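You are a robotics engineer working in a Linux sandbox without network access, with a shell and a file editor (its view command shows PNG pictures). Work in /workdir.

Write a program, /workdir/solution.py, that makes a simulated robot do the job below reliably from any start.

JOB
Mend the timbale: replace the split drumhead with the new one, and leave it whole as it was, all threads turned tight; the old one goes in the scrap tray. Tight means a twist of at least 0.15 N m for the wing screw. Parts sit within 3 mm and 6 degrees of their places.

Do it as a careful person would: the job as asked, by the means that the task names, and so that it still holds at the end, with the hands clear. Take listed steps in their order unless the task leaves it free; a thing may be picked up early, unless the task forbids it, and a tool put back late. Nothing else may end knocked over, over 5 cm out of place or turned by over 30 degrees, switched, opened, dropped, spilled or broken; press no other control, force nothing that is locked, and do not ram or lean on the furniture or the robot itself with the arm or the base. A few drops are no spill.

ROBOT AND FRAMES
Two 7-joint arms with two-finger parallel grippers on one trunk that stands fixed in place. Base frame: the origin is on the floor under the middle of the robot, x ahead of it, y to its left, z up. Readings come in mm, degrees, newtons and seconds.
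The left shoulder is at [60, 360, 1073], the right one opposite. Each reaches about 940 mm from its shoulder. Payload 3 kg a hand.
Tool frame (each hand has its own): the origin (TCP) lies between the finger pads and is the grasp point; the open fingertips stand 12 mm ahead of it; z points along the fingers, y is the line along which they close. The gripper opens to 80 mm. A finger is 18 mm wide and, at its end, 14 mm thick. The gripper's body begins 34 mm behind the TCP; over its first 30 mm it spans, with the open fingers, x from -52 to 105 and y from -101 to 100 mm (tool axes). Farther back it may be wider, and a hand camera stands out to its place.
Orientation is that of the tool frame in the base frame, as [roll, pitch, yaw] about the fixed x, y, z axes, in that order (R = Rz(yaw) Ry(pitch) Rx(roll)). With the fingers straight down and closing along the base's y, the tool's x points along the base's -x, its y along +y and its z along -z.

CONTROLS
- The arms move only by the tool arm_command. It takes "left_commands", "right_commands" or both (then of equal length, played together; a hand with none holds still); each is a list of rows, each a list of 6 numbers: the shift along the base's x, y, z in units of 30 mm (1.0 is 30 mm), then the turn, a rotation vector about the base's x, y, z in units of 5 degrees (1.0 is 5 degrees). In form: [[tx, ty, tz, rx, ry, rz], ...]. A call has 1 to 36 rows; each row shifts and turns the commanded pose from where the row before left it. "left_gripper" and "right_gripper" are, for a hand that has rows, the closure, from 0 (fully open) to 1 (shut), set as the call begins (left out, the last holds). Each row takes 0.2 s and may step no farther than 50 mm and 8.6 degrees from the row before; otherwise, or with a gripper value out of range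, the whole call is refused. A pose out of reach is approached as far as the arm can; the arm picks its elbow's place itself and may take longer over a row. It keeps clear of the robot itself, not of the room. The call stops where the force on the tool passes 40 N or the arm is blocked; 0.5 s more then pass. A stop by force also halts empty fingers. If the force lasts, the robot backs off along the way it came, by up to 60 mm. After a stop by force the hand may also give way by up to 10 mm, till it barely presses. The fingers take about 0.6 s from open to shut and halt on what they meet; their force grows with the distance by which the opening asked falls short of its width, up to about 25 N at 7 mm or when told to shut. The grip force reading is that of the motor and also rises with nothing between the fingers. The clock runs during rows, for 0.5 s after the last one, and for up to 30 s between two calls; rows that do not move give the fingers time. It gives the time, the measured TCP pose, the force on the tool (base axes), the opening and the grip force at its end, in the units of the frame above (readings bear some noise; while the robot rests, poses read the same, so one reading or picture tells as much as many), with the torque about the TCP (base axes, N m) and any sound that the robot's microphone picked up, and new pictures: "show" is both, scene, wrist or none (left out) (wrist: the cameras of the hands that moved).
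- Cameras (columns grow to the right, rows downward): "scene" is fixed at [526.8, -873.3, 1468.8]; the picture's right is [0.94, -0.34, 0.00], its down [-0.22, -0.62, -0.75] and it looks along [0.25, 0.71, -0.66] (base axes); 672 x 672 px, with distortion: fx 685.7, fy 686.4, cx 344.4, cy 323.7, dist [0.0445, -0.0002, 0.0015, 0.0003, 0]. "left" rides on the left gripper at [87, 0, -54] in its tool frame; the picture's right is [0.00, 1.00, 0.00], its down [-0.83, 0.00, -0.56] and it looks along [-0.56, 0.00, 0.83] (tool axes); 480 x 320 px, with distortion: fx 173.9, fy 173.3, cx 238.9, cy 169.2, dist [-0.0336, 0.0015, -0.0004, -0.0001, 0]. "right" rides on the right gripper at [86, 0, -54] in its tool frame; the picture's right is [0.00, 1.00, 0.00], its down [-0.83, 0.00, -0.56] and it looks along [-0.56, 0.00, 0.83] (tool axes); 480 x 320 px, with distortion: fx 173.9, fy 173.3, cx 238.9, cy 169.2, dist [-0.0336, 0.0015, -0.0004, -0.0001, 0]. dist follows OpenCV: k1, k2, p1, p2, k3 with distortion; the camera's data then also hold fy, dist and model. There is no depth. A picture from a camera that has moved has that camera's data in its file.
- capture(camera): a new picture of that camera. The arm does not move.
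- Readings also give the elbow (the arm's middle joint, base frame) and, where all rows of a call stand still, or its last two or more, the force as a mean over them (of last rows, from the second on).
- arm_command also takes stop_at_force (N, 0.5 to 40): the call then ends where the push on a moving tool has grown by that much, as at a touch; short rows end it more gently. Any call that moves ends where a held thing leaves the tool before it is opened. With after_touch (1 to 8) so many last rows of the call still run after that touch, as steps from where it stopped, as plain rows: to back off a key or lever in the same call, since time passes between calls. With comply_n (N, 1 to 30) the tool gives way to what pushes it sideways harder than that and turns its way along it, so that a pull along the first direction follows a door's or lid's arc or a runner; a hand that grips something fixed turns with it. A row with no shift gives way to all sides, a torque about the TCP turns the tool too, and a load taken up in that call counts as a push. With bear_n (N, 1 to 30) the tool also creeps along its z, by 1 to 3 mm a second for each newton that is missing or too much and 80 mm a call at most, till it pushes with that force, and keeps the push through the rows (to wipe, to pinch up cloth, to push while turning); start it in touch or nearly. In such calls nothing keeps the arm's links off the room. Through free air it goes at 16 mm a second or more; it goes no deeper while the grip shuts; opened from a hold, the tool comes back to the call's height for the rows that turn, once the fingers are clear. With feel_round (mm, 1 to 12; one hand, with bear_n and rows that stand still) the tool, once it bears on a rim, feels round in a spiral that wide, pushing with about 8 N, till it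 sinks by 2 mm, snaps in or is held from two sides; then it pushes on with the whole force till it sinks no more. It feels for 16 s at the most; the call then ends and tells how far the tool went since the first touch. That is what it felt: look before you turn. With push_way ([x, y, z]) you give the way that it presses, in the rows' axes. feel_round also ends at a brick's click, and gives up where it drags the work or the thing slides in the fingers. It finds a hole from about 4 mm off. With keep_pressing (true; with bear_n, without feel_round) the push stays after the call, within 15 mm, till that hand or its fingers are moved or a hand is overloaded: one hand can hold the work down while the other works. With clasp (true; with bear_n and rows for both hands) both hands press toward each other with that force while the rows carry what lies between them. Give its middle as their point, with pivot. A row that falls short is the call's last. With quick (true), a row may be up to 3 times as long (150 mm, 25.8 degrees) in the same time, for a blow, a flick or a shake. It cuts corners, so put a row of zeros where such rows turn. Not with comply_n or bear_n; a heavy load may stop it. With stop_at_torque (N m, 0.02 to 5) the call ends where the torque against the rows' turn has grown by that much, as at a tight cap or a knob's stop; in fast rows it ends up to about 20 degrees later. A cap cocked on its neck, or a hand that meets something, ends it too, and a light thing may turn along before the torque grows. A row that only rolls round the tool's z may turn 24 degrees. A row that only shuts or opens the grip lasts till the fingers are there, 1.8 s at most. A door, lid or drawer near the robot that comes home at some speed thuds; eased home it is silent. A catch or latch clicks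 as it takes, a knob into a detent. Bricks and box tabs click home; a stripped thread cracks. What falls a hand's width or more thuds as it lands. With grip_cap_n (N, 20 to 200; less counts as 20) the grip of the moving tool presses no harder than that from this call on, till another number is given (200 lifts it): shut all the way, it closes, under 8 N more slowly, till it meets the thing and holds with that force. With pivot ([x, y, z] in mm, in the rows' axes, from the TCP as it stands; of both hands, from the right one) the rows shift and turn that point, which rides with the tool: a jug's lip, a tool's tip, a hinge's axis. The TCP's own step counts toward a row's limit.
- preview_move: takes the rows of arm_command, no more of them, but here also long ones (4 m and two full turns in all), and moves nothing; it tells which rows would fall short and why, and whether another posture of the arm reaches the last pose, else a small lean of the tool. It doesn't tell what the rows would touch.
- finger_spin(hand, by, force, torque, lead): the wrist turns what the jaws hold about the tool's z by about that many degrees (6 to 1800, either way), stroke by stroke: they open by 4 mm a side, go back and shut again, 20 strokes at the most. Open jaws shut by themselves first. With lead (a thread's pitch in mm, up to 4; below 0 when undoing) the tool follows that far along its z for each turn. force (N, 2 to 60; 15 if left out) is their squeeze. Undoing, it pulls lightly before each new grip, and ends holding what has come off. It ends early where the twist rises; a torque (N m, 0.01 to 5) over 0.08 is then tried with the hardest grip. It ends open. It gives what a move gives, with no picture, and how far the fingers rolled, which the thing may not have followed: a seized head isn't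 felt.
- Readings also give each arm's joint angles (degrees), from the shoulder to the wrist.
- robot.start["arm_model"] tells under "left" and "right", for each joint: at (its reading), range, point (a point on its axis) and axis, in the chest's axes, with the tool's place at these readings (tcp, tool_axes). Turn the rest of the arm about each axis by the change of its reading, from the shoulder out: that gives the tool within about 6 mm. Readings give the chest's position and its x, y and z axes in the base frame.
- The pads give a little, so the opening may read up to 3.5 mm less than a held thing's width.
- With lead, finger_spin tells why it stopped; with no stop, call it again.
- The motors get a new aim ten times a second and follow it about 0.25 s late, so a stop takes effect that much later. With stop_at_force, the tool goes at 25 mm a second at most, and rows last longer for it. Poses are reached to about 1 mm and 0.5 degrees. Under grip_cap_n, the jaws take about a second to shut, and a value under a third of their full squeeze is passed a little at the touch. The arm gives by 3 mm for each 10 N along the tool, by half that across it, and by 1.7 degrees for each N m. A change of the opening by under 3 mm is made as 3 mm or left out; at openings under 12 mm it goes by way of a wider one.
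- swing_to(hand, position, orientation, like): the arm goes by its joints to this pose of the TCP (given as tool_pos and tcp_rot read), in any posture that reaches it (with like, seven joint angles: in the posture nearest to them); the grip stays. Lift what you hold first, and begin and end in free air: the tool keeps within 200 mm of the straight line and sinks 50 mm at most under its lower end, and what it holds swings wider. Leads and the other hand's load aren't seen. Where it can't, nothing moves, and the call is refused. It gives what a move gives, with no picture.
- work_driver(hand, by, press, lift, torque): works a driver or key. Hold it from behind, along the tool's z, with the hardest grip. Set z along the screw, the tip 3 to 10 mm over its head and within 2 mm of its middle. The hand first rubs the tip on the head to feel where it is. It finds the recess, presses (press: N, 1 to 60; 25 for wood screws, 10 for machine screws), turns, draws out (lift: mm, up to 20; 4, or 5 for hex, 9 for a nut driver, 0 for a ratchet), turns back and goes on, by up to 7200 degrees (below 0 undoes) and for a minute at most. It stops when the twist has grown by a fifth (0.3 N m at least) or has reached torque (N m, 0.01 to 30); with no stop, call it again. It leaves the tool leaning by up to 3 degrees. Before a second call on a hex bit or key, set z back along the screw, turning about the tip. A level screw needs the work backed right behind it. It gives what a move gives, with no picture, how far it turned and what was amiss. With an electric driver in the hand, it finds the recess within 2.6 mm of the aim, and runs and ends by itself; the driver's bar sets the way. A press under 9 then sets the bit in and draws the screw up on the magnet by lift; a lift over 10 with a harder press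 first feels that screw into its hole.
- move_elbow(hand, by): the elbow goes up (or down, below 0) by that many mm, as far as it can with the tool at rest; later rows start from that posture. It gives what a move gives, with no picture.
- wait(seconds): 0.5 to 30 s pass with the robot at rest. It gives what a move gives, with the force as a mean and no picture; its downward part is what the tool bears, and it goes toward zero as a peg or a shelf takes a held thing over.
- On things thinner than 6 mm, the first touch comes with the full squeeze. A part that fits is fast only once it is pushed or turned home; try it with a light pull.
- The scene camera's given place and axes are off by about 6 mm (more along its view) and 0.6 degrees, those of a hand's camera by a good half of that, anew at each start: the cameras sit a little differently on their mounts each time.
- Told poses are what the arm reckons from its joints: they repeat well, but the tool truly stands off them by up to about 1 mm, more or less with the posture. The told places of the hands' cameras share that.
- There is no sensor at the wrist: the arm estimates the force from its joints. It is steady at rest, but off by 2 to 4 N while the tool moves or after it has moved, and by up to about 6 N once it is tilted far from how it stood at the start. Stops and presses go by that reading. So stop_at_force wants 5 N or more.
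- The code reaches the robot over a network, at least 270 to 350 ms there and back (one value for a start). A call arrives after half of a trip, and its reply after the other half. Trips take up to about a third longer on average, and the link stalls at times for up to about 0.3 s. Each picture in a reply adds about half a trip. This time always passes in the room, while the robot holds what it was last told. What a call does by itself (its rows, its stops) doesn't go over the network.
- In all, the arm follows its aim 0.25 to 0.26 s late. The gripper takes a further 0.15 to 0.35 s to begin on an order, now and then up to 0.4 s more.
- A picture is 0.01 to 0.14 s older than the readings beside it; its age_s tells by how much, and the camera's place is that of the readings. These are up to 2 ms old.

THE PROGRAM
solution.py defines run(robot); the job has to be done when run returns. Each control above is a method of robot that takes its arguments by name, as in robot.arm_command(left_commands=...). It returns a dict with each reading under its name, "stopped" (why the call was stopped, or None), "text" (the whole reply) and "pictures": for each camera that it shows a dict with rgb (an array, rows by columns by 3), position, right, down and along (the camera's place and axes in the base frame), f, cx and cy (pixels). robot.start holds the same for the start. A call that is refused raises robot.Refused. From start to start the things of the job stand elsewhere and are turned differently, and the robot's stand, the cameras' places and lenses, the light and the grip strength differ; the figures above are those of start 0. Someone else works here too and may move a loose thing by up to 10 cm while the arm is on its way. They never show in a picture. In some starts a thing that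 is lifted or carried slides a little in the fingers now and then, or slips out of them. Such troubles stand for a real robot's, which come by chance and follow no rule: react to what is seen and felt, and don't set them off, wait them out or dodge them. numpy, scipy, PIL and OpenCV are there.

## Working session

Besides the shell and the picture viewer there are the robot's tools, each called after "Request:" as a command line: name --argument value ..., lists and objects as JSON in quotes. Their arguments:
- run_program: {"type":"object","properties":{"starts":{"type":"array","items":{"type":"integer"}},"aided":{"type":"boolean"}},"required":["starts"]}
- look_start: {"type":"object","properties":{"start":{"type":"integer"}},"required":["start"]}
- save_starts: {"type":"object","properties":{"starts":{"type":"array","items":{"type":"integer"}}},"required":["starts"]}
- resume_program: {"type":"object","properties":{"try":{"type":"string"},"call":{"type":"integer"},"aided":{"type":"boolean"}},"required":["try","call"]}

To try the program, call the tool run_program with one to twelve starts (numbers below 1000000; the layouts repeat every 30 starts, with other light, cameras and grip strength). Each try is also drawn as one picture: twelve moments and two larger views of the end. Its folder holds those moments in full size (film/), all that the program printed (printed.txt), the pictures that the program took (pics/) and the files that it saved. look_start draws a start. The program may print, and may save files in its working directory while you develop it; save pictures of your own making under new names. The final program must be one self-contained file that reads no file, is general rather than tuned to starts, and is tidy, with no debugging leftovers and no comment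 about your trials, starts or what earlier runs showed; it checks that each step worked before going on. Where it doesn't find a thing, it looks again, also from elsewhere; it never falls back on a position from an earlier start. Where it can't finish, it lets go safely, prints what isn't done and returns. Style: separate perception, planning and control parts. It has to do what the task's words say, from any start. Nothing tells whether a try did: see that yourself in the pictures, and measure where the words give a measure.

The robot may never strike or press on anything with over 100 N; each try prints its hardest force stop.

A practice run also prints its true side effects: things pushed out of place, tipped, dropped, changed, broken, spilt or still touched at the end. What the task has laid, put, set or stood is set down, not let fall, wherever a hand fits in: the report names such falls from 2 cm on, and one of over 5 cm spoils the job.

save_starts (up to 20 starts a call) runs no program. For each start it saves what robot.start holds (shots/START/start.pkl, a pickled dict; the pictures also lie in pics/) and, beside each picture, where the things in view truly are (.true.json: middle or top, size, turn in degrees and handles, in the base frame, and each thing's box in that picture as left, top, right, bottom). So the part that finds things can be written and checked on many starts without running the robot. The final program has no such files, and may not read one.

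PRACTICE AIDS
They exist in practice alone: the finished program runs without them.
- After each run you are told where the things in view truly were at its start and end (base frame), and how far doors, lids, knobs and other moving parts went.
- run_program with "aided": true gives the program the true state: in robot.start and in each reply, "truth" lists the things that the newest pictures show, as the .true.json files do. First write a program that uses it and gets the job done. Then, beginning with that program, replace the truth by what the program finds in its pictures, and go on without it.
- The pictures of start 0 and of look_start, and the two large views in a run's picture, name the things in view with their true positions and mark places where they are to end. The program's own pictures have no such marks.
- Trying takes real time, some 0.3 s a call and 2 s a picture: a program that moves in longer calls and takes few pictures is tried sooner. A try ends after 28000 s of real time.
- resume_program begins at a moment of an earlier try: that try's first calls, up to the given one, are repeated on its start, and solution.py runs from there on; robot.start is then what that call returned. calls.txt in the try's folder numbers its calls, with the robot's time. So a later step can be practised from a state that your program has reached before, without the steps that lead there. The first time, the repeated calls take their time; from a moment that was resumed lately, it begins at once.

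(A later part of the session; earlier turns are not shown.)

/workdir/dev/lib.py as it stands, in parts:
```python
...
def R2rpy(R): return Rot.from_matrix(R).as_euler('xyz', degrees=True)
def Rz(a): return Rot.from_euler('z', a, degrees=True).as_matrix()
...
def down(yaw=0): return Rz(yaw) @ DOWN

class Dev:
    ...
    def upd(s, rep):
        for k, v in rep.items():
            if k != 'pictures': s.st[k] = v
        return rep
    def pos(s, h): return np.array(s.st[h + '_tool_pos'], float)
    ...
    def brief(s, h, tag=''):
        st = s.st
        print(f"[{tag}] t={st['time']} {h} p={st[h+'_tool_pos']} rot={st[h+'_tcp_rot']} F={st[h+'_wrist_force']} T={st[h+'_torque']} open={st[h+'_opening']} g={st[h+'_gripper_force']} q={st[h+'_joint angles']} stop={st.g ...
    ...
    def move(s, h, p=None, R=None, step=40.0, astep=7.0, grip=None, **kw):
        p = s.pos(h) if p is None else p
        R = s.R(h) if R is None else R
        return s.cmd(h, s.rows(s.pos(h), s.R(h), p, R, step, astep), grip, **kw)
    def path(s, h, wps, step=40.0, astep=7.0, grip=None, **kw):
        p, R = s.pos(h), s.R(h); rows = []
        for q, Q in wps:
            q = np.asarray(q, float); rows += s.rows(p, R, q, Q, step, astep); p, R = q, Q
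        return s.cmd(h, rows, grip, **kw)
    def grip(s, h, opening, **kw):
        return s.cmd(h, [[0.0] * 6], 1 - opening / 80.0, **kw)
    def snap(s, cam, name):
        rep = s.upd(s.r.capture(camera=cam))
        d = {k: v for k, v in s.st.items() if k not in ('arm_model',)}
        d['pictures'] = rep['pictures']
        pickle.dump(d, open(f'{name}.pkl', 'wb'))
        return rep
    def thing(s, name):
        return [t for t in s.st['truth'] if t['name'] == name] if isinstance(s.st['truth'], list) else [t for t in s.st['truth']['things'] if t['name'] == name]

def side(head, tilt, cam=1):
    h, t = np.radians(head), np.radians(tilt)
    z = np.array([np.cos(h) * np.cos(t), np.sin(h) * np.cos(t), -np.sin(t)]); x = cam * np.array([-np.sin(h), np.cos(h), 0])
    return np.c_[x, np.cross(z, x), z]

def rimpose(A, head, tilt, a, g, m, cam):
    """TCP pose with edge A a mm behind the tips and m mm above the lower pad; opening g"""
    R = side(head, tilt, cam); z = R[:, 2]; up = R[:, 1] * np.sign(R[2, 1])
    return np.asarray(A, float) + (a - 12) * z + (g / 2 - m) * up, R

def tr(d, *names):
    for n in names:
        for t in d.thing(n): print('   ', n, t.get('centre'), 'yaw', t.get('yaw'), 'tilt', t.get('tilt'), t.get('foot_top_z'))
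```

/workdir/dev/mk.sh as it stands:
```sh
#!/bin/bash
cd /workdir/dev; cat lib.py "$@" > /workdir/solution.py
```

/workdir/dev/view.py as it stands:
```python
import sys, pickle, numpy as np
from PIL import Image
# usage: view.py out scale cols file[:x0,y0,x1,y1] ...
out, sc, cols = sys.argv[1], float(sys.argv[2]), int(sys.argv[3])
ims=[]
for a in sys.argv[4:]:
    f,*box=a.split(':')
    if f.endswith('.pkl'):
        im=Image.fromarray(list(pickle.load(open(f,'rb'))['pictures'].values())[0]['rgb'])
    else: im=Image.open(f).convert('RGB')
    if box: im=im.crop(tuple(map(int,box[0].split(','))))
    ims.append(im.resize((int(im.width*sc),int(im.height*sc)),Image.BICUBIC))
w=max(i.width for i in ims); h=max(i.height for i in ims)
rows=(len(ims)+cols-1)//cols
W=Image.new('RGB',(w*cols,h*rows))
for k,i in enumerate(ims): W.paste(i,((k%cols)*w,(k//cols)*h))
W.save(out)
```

View /tmp/a.png

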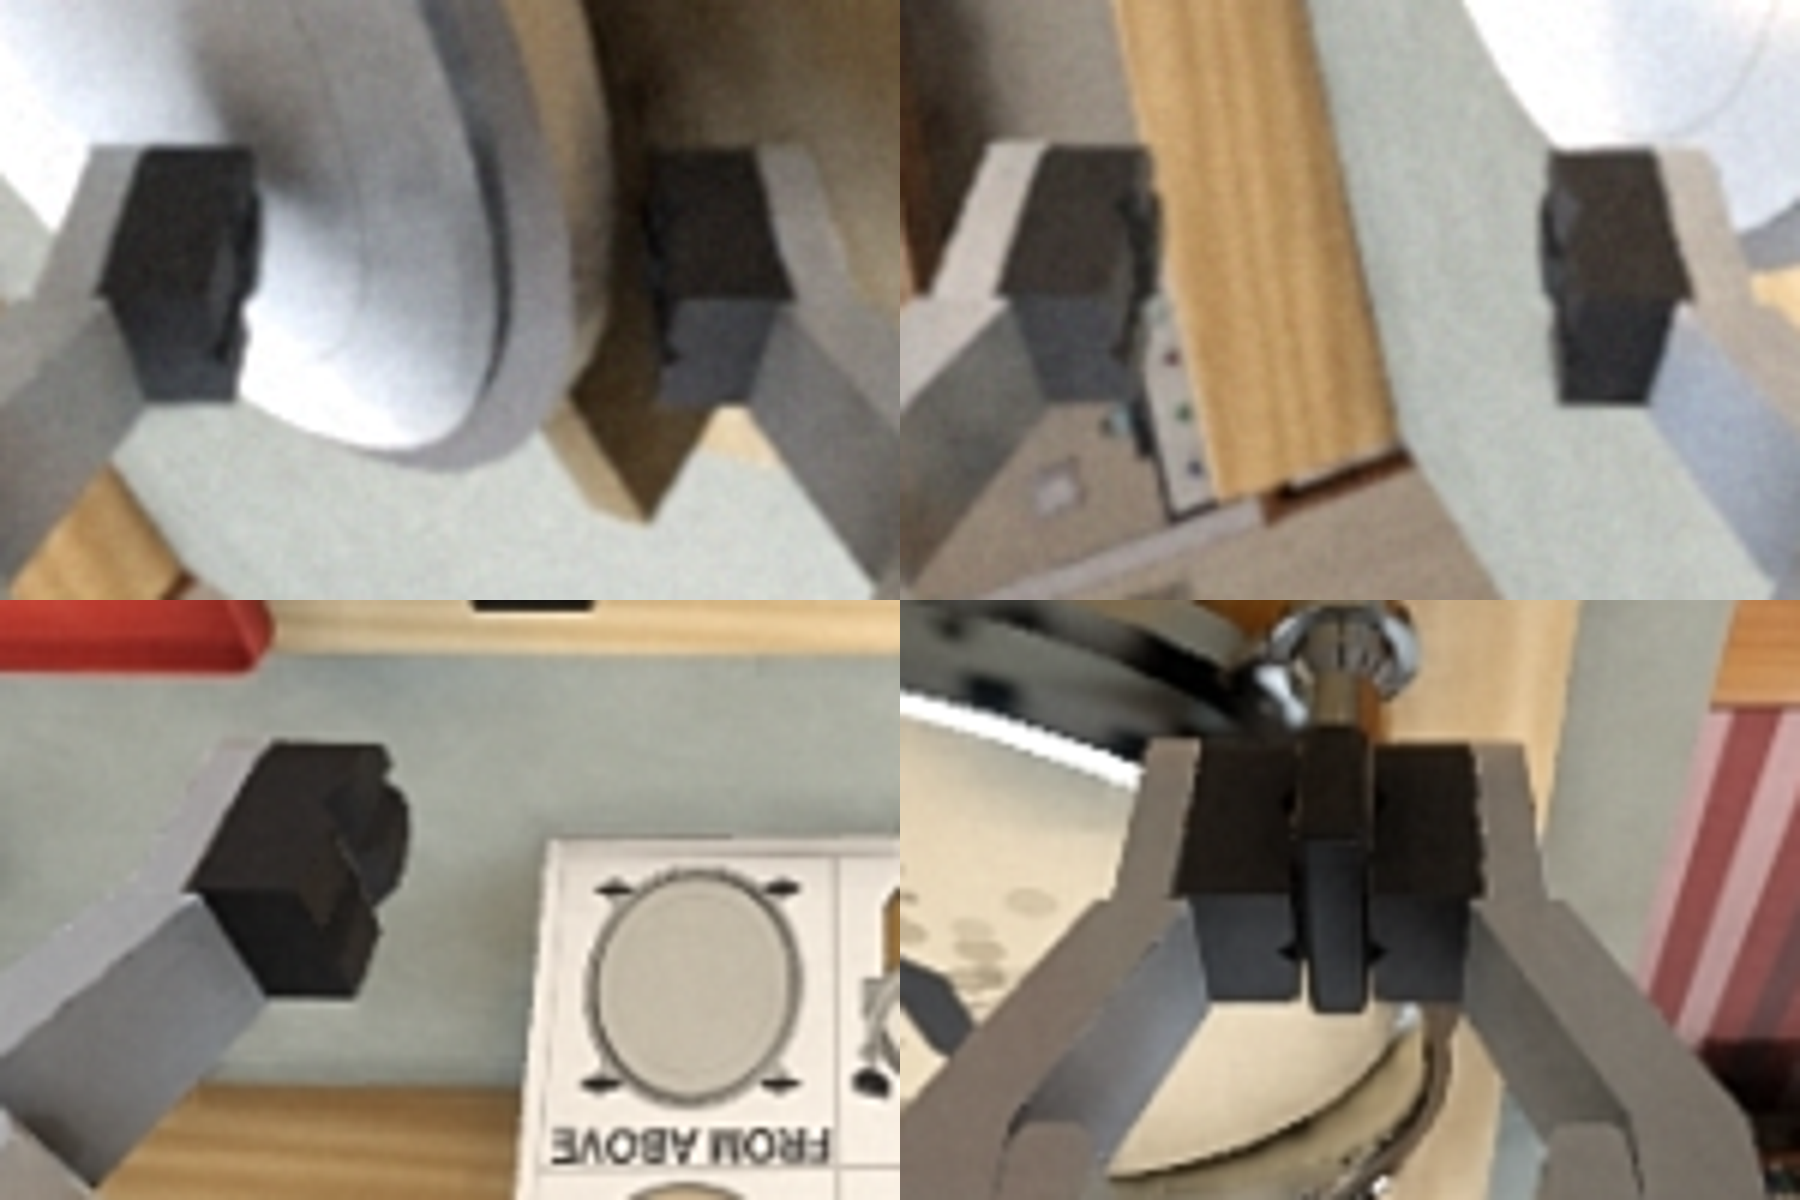

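```bash
cd /workdir/dev && cat > e3.py <<'EOF'
def run(robot):
    d = Dev(robot)
    N = np.array(d.thing('new drumhead')[0]['centre'])
    d.move('right', [400, -450, 1100], down(0))
    hd = -40; u = np.array([math.cos(math.radians(hd)), math.sin(math.radians(hd)), 0])
    A = np.array([N[0], N[1], 779.0]) - 84*u
    a = 11; th = 48; g = 33
    p, R = rimpose(A, hd, th, a, g, 1.5, -1)
    d.path('left', [(p - 30*R[:, 2] + [0, 0, 100], R), (p - 30*R[:, 2], R)], grip=1-g/80); d.brief('left', 'pre')
    d.move('left', p, R, step=5, stop_at_force=8); d.brief('left', 'in')
    d.snap('left', 'b1'); tr(d, 'new drumhead')
    d.grip('left', 0); d.brief('left', 'shut')
    d.snap('left', 'b2'); tr(d, 'new drumhead')
    k = 0
    for seg in (((12, 43), (24, 36)), ((36, 29), (50, 22)), ((75, 22), (100, 22))):
        wps = []
        for lift, t in seg:
            al = math.asin(min(lift, 50)/165)
            A2 = A + [0, 0, lift] + u*165*(1-math.cos(al))
            wps.append(rimpose(A2, hd, t, a, max(11, g-lift*0.45), 0, -1))
        d.path('left', wps, step=4, astep=2); d.brief('left', 'scoop')
        d.snap('left', f'b3{k}'); tr(d, 'new drumhead'); k += 1
    d.move('left', d.pos('left') + [0, 0, 20], side(hd, 0, -1), step=10, astep=3); d.upd(robot.wait(seconds=3)); d.brief('left', 'lift')
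    d.snap('left', 'b5'); tr(d, 'new drumhead')
EOF
./mk.sh e3.py
```

```text
(no output)
```

Request:
run_program --starts '[0]' --aided true

```text
start 0: the program ran to its end; ended at 27 s after 15 calls; force stops 0; side effects: td head is still touched; picture: runs/005_start0/film.png
truly, at the start (base frame, mm): new drumhead middle [825.0, 190.0, 784.0], turned -90.0 degrees; drum hoop middle [710.0, -130.0, 843.0], turned -90.0 degrees; wing screw middle [780.0, -200.0, 834.0], turned -90.0 degrees; wing screw middle [780.0, -60.0, 834.0], turned -90.0 degrees; wing screw middle [640.0, -60.0, 835.0], turned -90.0 degrees; wing screw middle [640.0, -200.0, 835.0], turned -90.0 degrees; split drumhead middle [710.0, -130.0, 836.0], turned -90.0 degrees; scrap tray top [820.0, -455.0, 753.0], turned -90.0 degrees; timbale shell middle [710.0, -130.0, 794.0], turned -90.0 degrees
truly, at the end (base frame, mm): new drumhead middle [832.0, 184.0, 905.0], turned -90.0 degrees; drum hoop middle [710.0, -130.0, 843.0], turned -90.0 degrees; wing screw middle [780.0, -200.0, 834.0], turned -90.0 degrees; wing screw middle [780.0, -60.0, 834.0], turned -90.0 degrees; wing screw middle [640.0, -60.0, 835.0], turned -90.0 degrees; wing screw middle [640.0, -200.0, 835.0], turned -90.0 degrees; split drumhead middle [710.0, -130.0, 836.0], turned -90.0 degrees; scrap tray top [820.0, -455.0, 753.0], turned -90.0 degrees; blue synth lead middle [736.0, 455.0, 742.0]; drum board middle [760.0, -130.0, 759.0], turned -90.0 degrees; timbale shell middle [710.0, -130.0, 794.0], turned -90.0 degrees
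[pre] t=5.3 left p=[753.0, 250.2, 811.8] rot=[-137.8, 0.1, -130.0] F=[-1.6, -0.3, -3.9] T=[-0.15, -0.59, 0.2] open=33.2 g=0.1 q=[-6.3, 44.1, 19.7, 101.3, 84.6, 9.8, -27.7] stop=None
[in] t=7.4 left p=[768.9, 237.5, 789.7] rot=[-138.4, -0.1, -130.1] F=[-0.9, 0.8, -4.1] T=[-0.27, -0.46, 0.02] open=33.2 g=0.1 q=[-3.5, 49.0, 18.2, 96.0, 81.3, 9.4, -24.0] stop=None
    new drumhead [825.0, 190.0, 784.0] yaw -90.0 tilt 0 [779.0, 790.0]
[shut] t=9.5 left p=[770.1, 237.3, 792.0] rot=[-137.6, -0.2, -130.0] F=[-1.1, -0.3, -0.6] T=[-0.46, -0.73, 0.09] open=26.0 g=24.7 q=[-4.3, 49.0, 19.0, 95.8, 82.8, 9.5, -25.7] stop=None
    new drumhead [827.0, 189.0, 786.0] yaw -91.0 tilt 1 [778.0, 794.0]
[scoop] t=12.3 left p=[765.7, 239.2, 812.1] rot=[-126.2, 0.1, -129.6] F=[-1.2, 0.1, -1.8] T=[-0.56, -0.71, 0.13] open=16.8 g=25.1 q=[-12.7, 47.7, 25.7, 96.9, 109.3, 14.8, -56.3] stop=None
    new drumhead [827.0, 188.0, 797.0] yaw -91.0 tilt 9 [773.0, 821.0]
[scoop] t=15.4 left p=[767.0, 237.5, 833.9] rot=[-112.3, 0.0, -130.2] F=[-1.6, -0.5, -5.2] T=[-0.61, -0.78, 0.18] open=10.8 g=24.7 q=[-17.8, 46.2, 26.6, 101.2, 121.6, 30.1, -70.9] stop=None
    new drumhead [828.0, 185.0, 809.0] yaw -92.0 tilt 18 [768.0, 849.0]
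[scoop] t=19.6 left p=[767.7, 238.3, 884.0] rot=[-112.2, 0.1, -130.3] F=[-3.0, 0.4, -5.3] T=[-0.45, -0.79, 0.21] open=10.0 g=24.8 q=[-18.6, 39.9, 27.9, 103.9, 119.6, 28.5, -65.9] stop=None
    new drumhead [827.0, 187.0, 853.0] yaw -93.0 tilt 22 [803.0, 903.0]
[lift] t=26.5 left p=[767.8, 238.9, 904.5] rot=[-89.9, -0.2, -129.8] F=[-2.7, -0.9, -6.1] T=[-0.35, -0.79, 0.36] open=10.0 g=24.5 q=[-25.6, 43.0, 29.6, 108.8, 127.9, 54.3, -79.0] stop=None
    new drumhead [832.0, 184.0, 905.0] yaw -90.0 tilt 0 [899.0, 911.0]
```

```bash
cd /workdir && R=runs/005_start0; python3 dev/view.py /tmp/a.png 2.5 3 $R/b2.pkl:100,40,320,300 $R/b30.pkl:100,40,320,300 $R/b32.pkl:100,40,320,300
```

```text
(no output)
```

View /tmp/a.png

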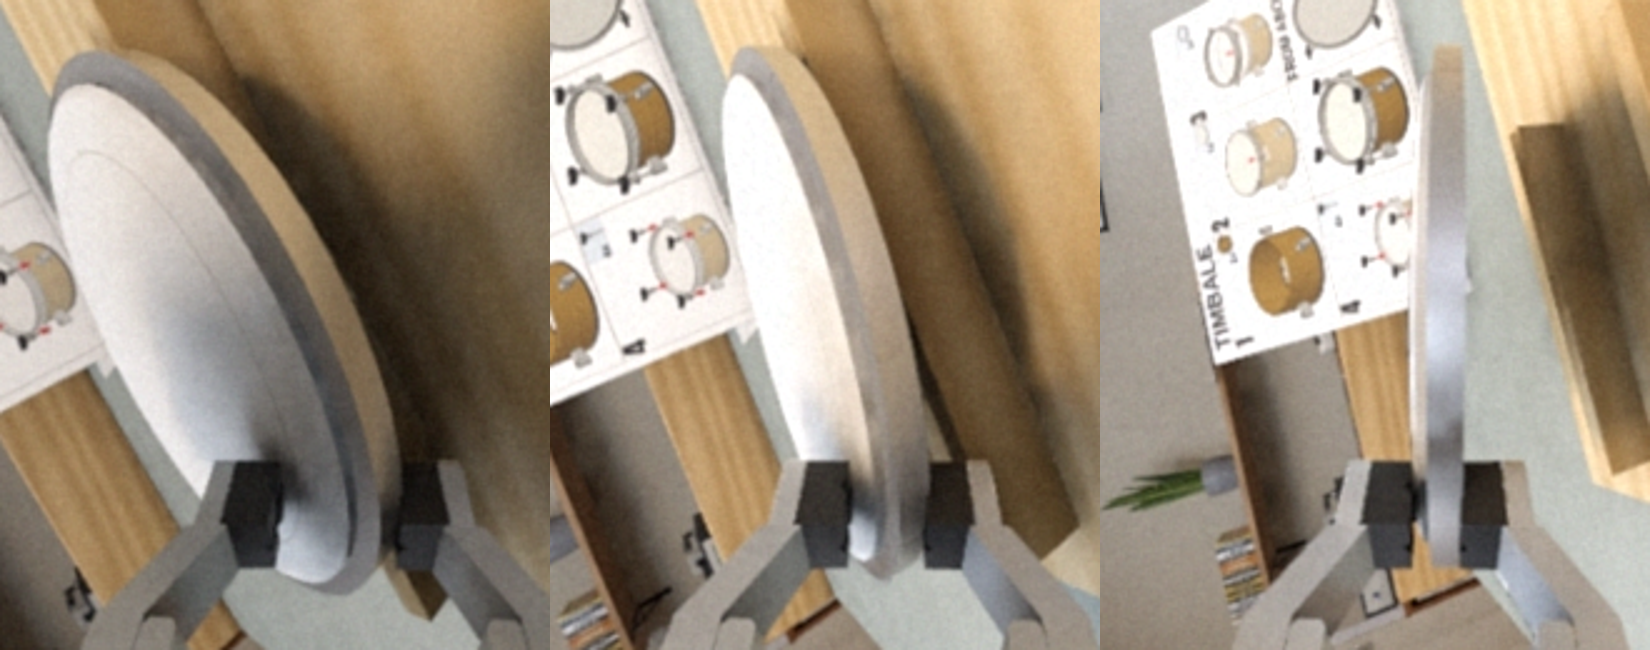

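```bash
cd /workdir/dev && cat > e4.py <<'EOF'
HOME = {'left': [450, 420, 1050], 'right': [450, -420, 1050]}
SH = {'left': np.array([60, 360.]), 'right': np.array([60, -360.])}
def run(robot):
    d = Dev(robot)
    t0 = time.time()
    d.move('left', HOME['left'], down(0)); d.move('right', HOME['right'], down(0))
    for sx, sy in ((1, -1), (-1, -1), (1, 1), (-1, 1)):
        d.snap('scene', 's')
        S = d.thing('timbale shell')[0]; c = np.array(S['centre']); print('shell', c, S['yaw'])
        p = c + Rz(S['yaw'] + 90) @ np.array([70*sx, 70*sy, 0]); p[2] = 868
        h = min(SH, key=lambda k: np.linalg.norm(SH[k] - p[:2]))
        d.path(h, [(p + [-60, 0, 80], down(45)), (p + [0, 0, 30], down(90))], grip=0.55)
        d.move(h, p, down(90), step=8); d.move(h, p, down(90)); d.brief(h, 'at')
        for i in range(3):
            rep = d.upd(robot.finger_spin(hand=h, by=-1800, force=20, lead=-0.8)); d.brief(h, 'spin'); print(rep['text'].split('\n')[-3:], time.time() - t0)
            if d.st[h + '_opening'] < 8: break
        d.snap(h, f'off{sx}{sy}'); tr(d, 'wing screw')
        d.move(h, d.pos(h) - [0, 0, 5], step=2, stop_at_force=5); d.brief(h, 'down')
        d.grip(h, 30)
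        d.move(h, d.pos(h) + [0, 0, 30])
        yaw = R2rpy(d.R(h))[2] - 180; yaw = (yaw + 60) % 360 - 60
        d.path(h, [(p + [-60, 0, 80], down(yaw/2)), (HOME[h], down(0))]); d.brief(h, 'home')
    d.snap('scene', 's1'); tr(d, 'wing screw', 'timbale shell', 'drum hoop')
    c = np.array(d.thing('drum hoop')[0]['centre'])
    p = np.array([c[0], c[1] + 81, 855])
    d.path('left', [(p + [-50, 0, 80], down(0)), (p + [0, 0, 30], down(0))], grip=0.7)
    d.move('left', p, down(0), step=5, stop_at_force=6); d.upd(robot.wait(seconds=1)); d.brief('left', 'at hoop')
    d.snap('left', 'h0')
    d.grip('left', 0); d.brief('left', 'shut')
    d.snap('left', 'h1'); tr(d, 'drum hoop')
    d.move('left', p + [0, 0, 25], step=2, stop_at_force=15); d.upd(robot.wait(seconds=1)); d.brief('left', 'up')
    d.snap('left', 'h2'); tr(d, 'drum hoop', 'wing screw')
    d.move('left', p + [0, 0, 70], step=4, stop_at_force=15); d.upd(robot.wait(seconds=1)); d.brief('left', 'up')
    d.snap('left', 'h3'); tr(d, 'drum hoop', 'wing screw')
    d.snap('scene', 'h4'); tr(d, 'drum hoop', 'wing screw', 'split drumhead', 'timbale shell')
EOF
./mk.sh e4.py
```

```text
(no output)
```

Request:
run_program --starts '[0,3,9]' --aided true

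```text
start 0: the program crashed; ended at 5 s after 3 calls; force stops 0; side effects: none; picture: runs/006_start0/film.png
truly, at the start (base frame, mm): new drumhead middle [825.0, 190.0, 784.0], turned -90.0 degrees; drum hoop middle [710.0, -130.0, 843.0], turned -90.0 degrees; wing screw middle [780.0, -200.0, 834.0], turned -90.0 degrees; wing screw middle [780.0, -60.0, 834.0], turned -90.0 degrees; wing screw middle [640.0, -60.0, 835.0], turned -90.0 degrees; wing screw middle [640.0, -200.0, 835.0], turned -90.0 degrees; split drumhead middle [710.0, -130.0, 836.0], turned -90.0 degrees; scrap tray top [820.0, -455.0, 753.0], turned -90.0 degrees; timbale shell middle [710.0, -130.0, 794.0], turned -90.0 degrees
truly, at the end (base frame, mm): new drumhead middle [825.0, 190.0, 784.0], turned -90.0 degrees; drum hoop middle [710.0, -130.0, 843.0], turned -90.0 degrees; wing screw middle [780.0, -200.0, 834.0], turned -90.0 degrees; wing screw middle [780.0, -60.0, 834.0], turned -90.0 degrees; wing screw middle [640.0, -60.0, 835.0], turned -90.0 degrees; wing screw middle [640.0, -200.0, 835.0], turned -90.0 degrees; split drumhead middle [710.0, -130.0, 836.0], turned -90.0 degrees; scrap tray top [820.0, -455.0, 753.0], turned -90.0 degrees; blue synth lead middle [736.0, 455.0, 742.0]
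Traceback (most recent call last):
  File "solution.py", line 78, in run
    S = d.thing('timbale shell')[0]; c = np.array(S['centre']); print('shell', c, S['yaw'])
        ~~~~~~~~~~~~~~~~~~~~~~~~^^^
IndexError: list index out of range

start 3: the program crashed; ended at 5 s after 3 calls; force stops 0; side effects: none; picture: runs/006_start3/film.png
truly, at the start (base frame, mm): new drumhead middle [825.0, 290.0, 784.0], turned -90.0 degrees; drum hoop middle [710.0, -30.0, 843.0], turned -90.0 degrees; wing screw middle [780.0, -100.0, 834.0], turned -90.0 degrees; wing screw middle [780.0, 40.0, 834.0], turned -90.0 degrees; wing screw middle [640.0, 40.0, 835.0], turned -90.0 degrees; wing screw middle [640.0, -100.0, 835.0], turned -90.0 degrees; split drumhead middle [710.0, -30.0, 836.0], turned -90.0 degrees; scrap tray top [820.0, -355.0, 753.0], turned -90.0 degrees; timbale shell middle [710.0, -30.0, 794.0], turned -90.0 degrees; scrap tray middle [820.0, -355.0, 760.0], turned -90.0 degrees; drum board middle [760.0, -30.0, 759.0], turned -90.0 degrees; orange synth lead middle [736.0, -615.0, 742.0]; orange synth plug middle [838.0, -594.0, 745.0], turned -46.0 degrees
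truly, at the end (base frame, mm): new drumhead middle [825.0, 290.0, 784.0], turned -90.0 degrees; drum hoop middle [710.0, -30.0, 843.0], turned -90.0 degrees; wing screw middle [780.0, -100.0, 834.0], turned -90.0 degrees; wing screw middle [780.0, 40.0, 834.0], turned -90.0 degrees; wing screw middle [640.0, 40.0, 835.0], turned -90.0 degrees; wing screw middle [640.0, -100.0, 835.0], turned -90.0 degrees; split drumhead middle [710.0, -30.0, 836.0], turned -90.0 degrees; scrap tray top [820.0, -355.0, 753.0], turned -90.0 degrees; blue synth lead middle [736.0, 555.0, 742.0]
Traceback (most recent call last):
  File "solution.py", line 78, in run
    S = d.thing('timbale shell')[0]; c = np.array(S['centre']); print('shell', c, S['yaw'])
        ~~~~~~~~~~~~~~~~~~~~~~~~^^^
IndexError: list index out of range

start 9: the program crashed; ended at 5 s after 3 calls; force stops 0; side effects: none; picture: runs/006_start9/film.png
truly, at the start (base frame, mm): new drumhead middle [825.0, 390.0, 784.0], turned -90.0 degrees; drum hoop middle [710.0, 70.0, 843.0], turned -90.0 degrees; wing screw middle [780.0, 0.0, 834.0], turned -90.0 degrees; wing screw middle [780.0, 140.0, 834.0], turned -90.0 degrees; wing screw middle [640.0, 140.0, 835.0], turned -90.0 degrees; wing screw middle [640.0, 0.0, 835.0], turned -90.0 degrees; split drumhead middle [710.0, 70.0, 836.0], turned -90.0 degrees; scrap tray top [820.0, -255.0, 753.0], turned -90.0 degrees; scrap tray middle [820.0, -255.0, 760.0], turned -90.0 degrees; timbale shell middle [710.0, 70.0, 794.0], turned -90.0 degrees; drum board middle [760.0, 70.0, 759.0], turned -90.0 degrees; orange synth lead middle [735.0, -515.0, 742.0]
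truly, at the end (base frame, mm): new drumhead middle [825.0, 390.0, 784.0], turned -90.0 degrees; drum hoop middle [710.0, 70.0, 843.0], turned -90.0 degrees; wing screw middle [780.0, 0.0, 834.0], turned -90.0 degrees; wing screw middle [780.0, 140.0, 834.0], turned -90.0 degrees; wing screw middle [640.0, 140.0, 835.0], turned -90.0 degrees; wing screw middle [640.0, 0.0, 835.0], turned -90.0 degrees; split drumhead middle [710.0, 70.0, 836.0], turned -90.0 degrees; scrap tray top [820.0, -255.0, 753.0], turned -90.0 degrees; orange synth lead middle [735.0, -515.0, 742.0]
Traceback (most recent call last):
  File "solution.py", line 78, in run
    S = d.thing('timbale shell')[0]; c = np.array(S['centre']); print('shell', c, S['yaw'])
        ~~~~~~~~~~~~~~~~~~~~~~~~^^^
IndexError: list index out of range
```

```bash
cd /workdir/dev && sed -i "s/S = d.thing('timbale shell')\[0\]/S = (d.thing('drum hoop') or d.thing('split drumhead'))[0]/" e4.py && ./mk.sh e4.py
```

```text
(no output)
```

Request:
run_program --starts '[0,3,9]' --aided true

```text
start 0: the program ran to its end; ended at 910 s after 64 calls; force stops 0; side effects: none; picture: runs/007_start0/film.png
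truly, at the start (base frame, mm): new drumhead middle [825.0, 190.0, 784.0], turned -90.0 degrees; drum hoop middle [710.0, -130.0, 843.0], turned -90.0 degrees; wing screw middle [780.0, -200.0, 834.0], turned -90.0 degrees; wing screw middle [780.0, -60.0, 834.0], turned -90.0 degrees; wing screw middle [640.0, -60.0, 835.0], turned -90.0 degrees; wing screw middle [640.0, -200.0, 835.0], turned -90.0 degrees; split drumhead middle [710.0, -130.0, 836.0], turned -90.0 degrees; scrap tray top [820.0, -455.0, 753.0], turned -90.0 degrees; timbale shell middle [710.0, -130.0, 794.0], turned -90.0 degrees
truly, at the end (base frame, mm): new drumhead middle [825.0, 190.0, 784.0], turned -90.0 degrees; drum hoop middle [709.0, -93.0, 843.0], turned -87.0 degrees; wing screw middle [783.0, -159.0, 839.0], turned 44.0 degrees; wing screw middle [774.0, -20.0, 839.0], turned 43.0 degrees; wing screw middle [635.0, -28.0, 839.0], turned 72.0 degrees; wing screw middle [643.0, -168.0, 839.0], turned 66.0 degrees; split drumhead middle [709.0, -93.0, 835.0], turned -87.0 degrees; scrap tray top [820.0, -455.0, 753.0], turned -90.0 degrees; timbale shell middle [709.0, -94.0, 794.0], turned -87.0 degrees; drum board middle [760.0, -130.0, 759.0], turned -90.0 degrees; scrap tray middle [820.0, -455.0, 760.0], turned -90.0 degrees
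ome] t=886.7 right p=[448.9, -421.0, 1050.7] rot=[179.8, 0.1, -180.0] F=[-0.5, 1.3, -0.2] T=[-0.22, 0.19, -0.18] open=29.2 g=0.1 q=[-27.8, -27.1, 18.0, 148.0, 9.8, 58.2, -16.9] stop=None
    wing screw [780.0, -200.0, 839.0] yaw 41.0 tilt 0 [801.0, 876.0]
    wing screw [777.0, -60.0, 839.0] yaw 41.0 tilt 0 [801.0, 876.0]
    wing screw [637.0, -63.0, 839.0] yaw 70.0 tilt 0 [802.0, 877.0]
    wing screw [640.0, -203.0, 839.0] yaw 64.0 tilt 0 [802.0, 877.0]
    drum hoop [709.0, -132.0, 843.0] yaw -89.0 tilt 0 [832.0, 853.0]
[at hoop] t=895.5 left p=[709.3, -50.7, 855.9] rot=[-180.0, 0.3, -179.9] F=[-1.2, 1.2, -0.7] T=[-0.08, -0.11, -0.08] open=24.4 g=0.0 q=[28.1, 55.4, 6.6, 65.2, -6.5, 59.5, 35.3] stop=None
[shut] t=897.5 left p=[709.1, -50.5, 855.9] rot=[-180.0, 0.3, 179.7] F=[-2.0, 2.6, -0.7] T=[-0.1, -0.02, -0.36] open=3.2 g=25.0 q=[28.1, 55.4, 6.7, 65.3, -6.6, 59.5, 34.9] stop=None
    drum hoop [709.0, -132.0, 843.0] yaw -88.0 tilt 0 [832.0, 853.0]
[up] t=903.5 left p=[709.4, -51.1, 876.8] rot=[179.6, 0.2, 179.9] F=[-2.1, -0.2, -11.4] T=[0.2, -0.01, -0.08] open=3.6 g=25.3 q=[28.3, 53.9, 6.6, 64.5, -6.5, 61.9, 35.2] stop=None
    drum hoop [710.0, -131.0, 855.0] yaw -88.0 tilt 6 [834.0, 875.0]
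    wing screw [782.0, -198.0, 839.0] yaw 42.0 tilt 6 [800.0, 878.0]
    wing screw [778.0, -59.0, 854.0] yaw 41.0 tilt 6 [815.0, 893.0]
    wing screw [638.0, -64.0, 855.0] yaw 70.0 tilt 6 [815.0, 894.0]
    wing screw [642.0, -203.0, 839.0] yaw 64.0 tilt 6 [800.0, 878.0]
[up] t=908.9 left p=[709.9, -51.1, 915.5] rot=[-180.0, 0.3, -179.9] F=[-0.8, 1.4, -2.3] T=[-0.09, -0.1, 0.03] open=0.0 g=18.1 q=[28.1, 51.0, 6.9, 64.0, -6.0, 65.1, 35.0] stop=None
    drum hoop [709.0, -93.0, 843.0] yaw -87.0 tilt 0 [832.0, 853.0]
    wing screw [783.0, -159.0, 839.0] yaw 44.0 tilt 0 [801.0, 876.0]
    wing screw [774.0, -20.0, 839.0] yaw 43.0 tilt 0 [801.0, 876.0]
    wing screw [635.0, -28.0, 839.0] yaw 72.0 tilt 0 [802.0, 877.0]
    wing screw [643.0, -168.0, 839.0] yaw 66.0 tilt 0 [802.0, 877.0]
    drum hoop [709.0, -93.0, 843.0] yaw -87.0 tilt 0 [832.0, 853.0]
    wing screw [783.0, -159.0, 839.0] yaw 44.0 tilt 0 [801.0, 876.0]
    wing screw [774.0, -20.0, 839.0] yaw 43.0 tilt 0 [801.0, 876.0]
    wing screw [635.0, -28.0, 839.0] yaw 72.0 tilt 0 [802.0, 877.0]
    wing screw [643.0, -168.0, 839.0] yaw 66.0 tilt 0 [802.0, 877.0]
    split drumhead [709.0, -93.0, 835.0] yaw -87.0 tilt 0 [830.0, 841.0]
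    timbale shell [709.0, -94.0, 794.0] yaw -87.0 tilt 0 [749.0, 839.0]

start 3: the program ran to its end; ended at 951 s after 64 calls; force stops 1, the hardest at 40 N; side effects: td shell was pushed out of place; picture: runs/007_start3/film.png
truly, at the start (base frame, mm): new drumhead middle [825.0, 290.0, 784.0], turned -90.0 degrees; drum hoop middle [710.0, -30.0, 843.0], turned -90.0 degrees; wing screw middle [780.0, -100.0, 834.0], turned -90.0 degrees; wing screw middle [780.0, 40.0, 834.0], turned -90.0 degrees; wing screw middle [640.0, 40.0, 835.0], turned -90.0 degrees; wing screw middle [640.0, -100.0, 835.0], turned -90.0 degrees; split drumhead middle [710.0, -30.0, 836.0], turned -90.0 degrees; scrap tray top [820.0, -355.0, 753.0], turned -90.0 degrees; timbale shell middle [710.0, -30.0, 794.0], turned -90.0 degrees; scrap tray middle [820.0, -355.0, 760.0], turned -90.0 degrees; drum board middle [760.0, -30.0, 759.0], turned -90.0 degrees; orange synth lead middle [736.0, -615.0, 742.0]; orange synth plug middle [838.0, -594.0, 745.0], turned -46.0 degrees
truly, at the end (base frame, mm): new drumhead middle [825.0, 290.0, 784.0], turned -90.0 degrees; drum hoop middle [691.0, 57.0, 843.0], turned -117.0 degrees; wing screw middle [721.0, -39.0, 839.0], turned 14.0 degrees; wing screw middle [785.0, 88.0, 839.0], turned -98.0 degrees; wing screw middle [660.0, 150.0, 839.0], turned -63.0 degrees; wing screw middle [597.0, 25.0, 839.0], turned 36.0 degrees; split drumhead middle [691.0, 57.0, 835.0], turned -116.0 degrees; scrap tray top [820.0, -355.0, 753.0], turned -90.0 degrees; timbale shell middle [691.0, 56.0, 794.0], turned -117.0 degrees; drum board middle [760.0, -30.0, 759.0], turned -90.0 degrees
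r along as the tool got
[home] t=927.5 left p=[449.6, 420.2, 1050.3] rot=[-179.9, 0.4, -179.9] F=[0.8, -1.7, -0.4] T=[0.2, 0.01, 0.24] open=30.0 g=0.0 q=[-0.3, -26.2, -8.2, 148.3, -4.2, 57.3, -5.4] stop=None
    wing screw [723.0, -84.0, 839.0] yaw 18.0 tilt 0 [801.0, 876.0]
    wing screw [777.0, 45.0, 839.0] yaw -103.0 tilt 0 [802.0, 877.0]
    wing screw [649.0, 99.0, 839.0] yaw -60.0 tilt 0 [801.0, 876.0]
    wing screw [594.0, -30.0, 839.0] yaw 40.0 tilt 0 [802.0, 877.0]
    drum hoop [686.0, 7.0, 843.0] yaw -113.0 tilt 0 [832.0, 853.0]
[at hoop] t=936.9 left p=[686.2, 88.0, 854.2] rot=[-180.0, 0.1, -179.7] F=[0.3, -1.1, -1.3] T=[0.13, 0.0, 0.44] open=24.3 g=0.0 q=[17.6, 38.7, 6.7, 95.5, -5.9, 46.0, 27.2] stop=None
[shut] t=938.8 left p=[687.0, 88.6, 854.0] rot=[-180.0, 0.1, -179.2] F=[1.8, 0.8, -0.8] T=[0.09, 0.07, 0.61] open=2.7 g=40.0 q=[17.7, 38.7, 6.6, 95.5, -5.8, 46.0, 27.7] stop=None
    drum hoop [686.0, 7.0, 843.0] yaw -113.0 tilt 0 [832.0, 853.0]
[up] t=944.8 left p=[684.5, 87.7, 877.3] rot=[179.2, 0.1, -179.7] F=[0.9, -2.2, -12.8] T=[0.53, 0.09, 0.17] open=3.4 g=40.5 q=[18.0, 36.3, 6.6, 95.7, -6.2, 48.5, 27.8] stop=None
    drum hoop [682.0, 7.0, 855.0] yaw -115.0 tilt 8 [831.0, 878.0]
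    wing screw [717.0, -83.0, 837.0] yaw 16.0 tilt 7 [798.0, 875.0]
    wing screw [775.0, 43.0, 856.0] yaw -104.0 tilt 8 [817.0, 896.0]
    wing screw [648.0, 101.0, 857.0] yaw -61.0 tilt 7 [818.0, 896.0]
    wing screw [590.0, -25.0, 842.0] yaw 38.0 tilt 7 [803.0, 881.0]
[up] t=950.2 left p=[686.3, 87.8, 925.4] rot=[-179.8, -0.1, -179.7] F=[0.2, -0.9, -0.7] T=[0.0, 0.02, 0.24] open=0.0 g=29.4 q=[17.1, 32.4, 7.4, 94.6, -4.7, 53.3, 26.5] stop=None
    drum hoop [691.0, 57.0, 843.0] yaw -117.0 tilt 0 [832.0, 853.0]
    wing screw [721.0, -39.0, 839.0] yaw 14.0 tilt 0 [801.0, 876.0]
    wing screw [785.0, 88.0, 839.0] yaw -98.0 tilt 43 [801.0, 878.0]
    wing screw [660.0, 150.0, 839.0] yaw -63.0 tilt 0 [801.0, 876.0]
    wing screw [597.0, 25.0, 839.0] yaw 36.0 tilt 0 [802.0, 877.0]
    drum hoop [691.0, 57.0, 843.0] yaw -117.0 tilt 0 [832.0, 853.0]
    wing screw [721.0, -39.0, 839.0] yaw 14.0 tilt 0 [801.0, 876.0]
    wing screw [785.0, 88.0, 839.0] yaw -98.0 tilt 43 [801.0, 878.0]
    wing screw [660.0, 150.0, 839.0] yaw -63.0 tilt 0 [801.0, 876.0]
    wing screw [597.0, 25.0, 839.0] yaw 36.0 tilt 0 [802.0, 877.0]
    split drumhead [691.0, 57.0, 835.0] yaw -116.0 tilt 0 [830.0, 841.0]
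    timbale shell [691.0, 56.0, 794.0] yaw -117.0 tilt 0 [749.0, 839.0]

start 9: the program ran to its end; ended at 905 s after 64 calls; force stops 0; side effects: td shell was pushed out of place; picture: runs/007_start9/film.png
truly, at the start (base frame, mm): new drumhead middle [825.0, 390.0, 784.0], turned -90.0 degrees; drum hoop middle [710.0, 70.0, 843.0], turned -90.0 degrees; wing screw middle [780.0, 0.0, 834.0], turned -90.0 degrees; wing screw middle [780.0, 140.0, 834.0], turned -90.0 degrees; wing screw middle [640.0, 140.0, 835.0], turned -90.0 degrees; wing screw middle [640.0, 0.0, 835.0], turned -90.0 degrees; split drumhead middle [710.0, 70.0, 836.0], turned -90.0 degrees; scrap tray top [820.0, -255.0, 753.0], turned -90.0 degrees; scrap tray middle [820.0, -255.0, 760.0], turned -90.0 degrees; timbale shell middle [710.0, 70.0, 794.0], turned -90.0 degrees; drum board middle [760.0, 70.0, 759.0], turned -90.0 degrees; orange synth lead middle [735.0, -515.0, 742.0]
truly, at the end (base frame, mm): new drumhead middle [825.0, 390.0, 784.0], turned -90.0 degrees; drum hoop middle [656.0, 44.0, 843.0], turned -128.0 degrees; wing screw middle [667.0, -54.0, 836.0], turned 23.0 degrees; wing screw middle [753.0, 56.0, 839.0], turned 52.0 degrees; wing screw middle [643.0, 143.0, 839.0], turned -141.0 degrees; wing screw middle [557.0, 32.0, 839.0], turned 27.0 degrees; split drumhead middle [656.0, 44.0, 835.0], turned -128.0 degrees; scrap tray top [820.0, -255.0, 753.0], turned -90.0 degrees; timbale shell middle [655.0, 44.0, 794.0], turned -128.0 degrees; drum board middle [760.0, 70.0, 759.0], turned -90.0 degrees; orange synth lead middle [735.0, -515.0, 742.0]; scrap tray middle [820.0, -255.0, 760.0], turned -90.0 degrees
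p=None
[home] t=886.1 left p=[448.3, 420.8, 1049.2] rot=[179.8, 0.1, -179.8] F=[-1.1, 1.1, -1.3] T=[-0.17, -0.2, -0.13] open=29.7 g=0.1 q=[32.7, -33.1, -39.1, 147.4, -23.3, 61.4, 10.3] stop=None
    wing screw [670.0, -55.0, 836.0] yaw 25.0 tilt 0 [799.0, 874.0]
    wing screw [754.0, 57.0, 839.0] yaw 54.0 tilt 0 [801.0, 876.0]
    wing screw [642.0, 141.0, 839.0] yaw -138.0 tilt 0 [801.0, 876.0]
    wing screw [558.0, 29.0, 839.0] yaw 29.0 tilt 0 [802.0, 877.0]
    drum hoop [656.0, 43.0, 843.0] yaw -127.0 tilt 0 [832.0, 853.0]
[at hoop] t=892.8 left p=[656.2, 121.9, 888.3] rot=[179.9, -0.1, -180.0] F=[-1.2, -0.8, 1.9] T=[-0.01, 0.03, -0.2] open=23.5 g=0.1 q=[47.0, 32.3, -27.6, 105.6, 19.7, 47.0, 9.4] stop=None
[shut] t=894.7 left p=[656.7, 123.0, 887.3] rot=[-179.8, 0.0, 179.9] F=[0.3, 0.6, -0.7] T=[-0.03, -0.09, -0.28] open=0.0 g=25.4 q=[46.7, 32.3, -27.4, 105.7, 20.0, 46.7, 9.0] stop=None
    drum hoop [656.0, 44.0, 843.0] yaw -128.0 tilt 0 [832.0, 853.0]
[up] t=898.6 left p=[655.9, 123.8, 881.1] rot=[-179.8, 0.0, 180.0] F=[0.8, 0.7, -0.7] T=[-0.18, 0.0, -0.04] open=0.0 g=25.5 q=[46.5, 32.7, -27.1, 106.0, 20.3, 46.0, 8.7] stop=None
    drum hoop [656.0, 44.0, 843.0] yaw -128.0 tilt 0 [832.0, 853.0]
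    wing screw [667.0, -54.0, 836.0] yaw 23.0 tilt 0 [799.0, 874.0]
    wing screw [753.0, 56.0, 839.0] yaw 52.0 tilt 0 [801.0, 876.0]
    wing screw [643.0, 143.0, 839.0] yaw -141.0 tilt 0 [801.0, 876.0]
    wing screw [557.0, 32.0, 839.0] yaw 27.0 tilt 0 [802.0, 877.0]
[up] t=904.0 left p=[655.8, 123.9, 924.6] rot=[-179.8, 0.0, 179.9] F=[-0.5, 0.4, -1.4] T=[0.0, -0.04, -0.3] open=0.0 g=26.3 q=[47.4, 28.5, -28.5, 105.5, 17.4, 50.3, 10.5] stop=None
    drum hoop [656.0, 44.0, 843.0] yaw -128.0 tilt 0 [832.0, 853.0]
    wing screw [667.0, -54.0, 836.0] yaw 23.0 tilt 0 [799.0, 874.0]
    wing screw [753.0, 56.0, 839.0] yaw 52.0 tilt 0 [801.0, 876.0]
    wing screw [643.0, 143.0, 839.0] yaw -141.0 tilt 0 [801.0, 876.0]
    wing screw [557.0, 32.0, 839.0] yaw 27.0 tilt 0 [802.0, 877.0]
    drum hoop [656.0, 44.0, 843.0] yaw -128.0 tilt 0 [832.0, 853.0]
    wing screw [667.0, -54.0, 836.0] yaw 23.0 tilt 0 [799.0, 874.0]
    wing screw [753.0, 56.0, 839.0] yaw 52.0 tilt 0 [801.0, 876.0]
    wing screw [643.0, 143.0, 839.0] yaw -141.0 tilt 0 [801.0, 876.0]
    wing screw [557.0, 32.0, 839.0] yaw 27.0 tilt 0 [802.0, 877.0]
    split drumhead [656.0, 44.0, 835.0] yaw -128.0 tilt 0 [830.0, 841.0]
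    timbale shell [655.0, 44.0, 794.0] yaw -128.0 tilt 0 [749.0, 839.0]
```

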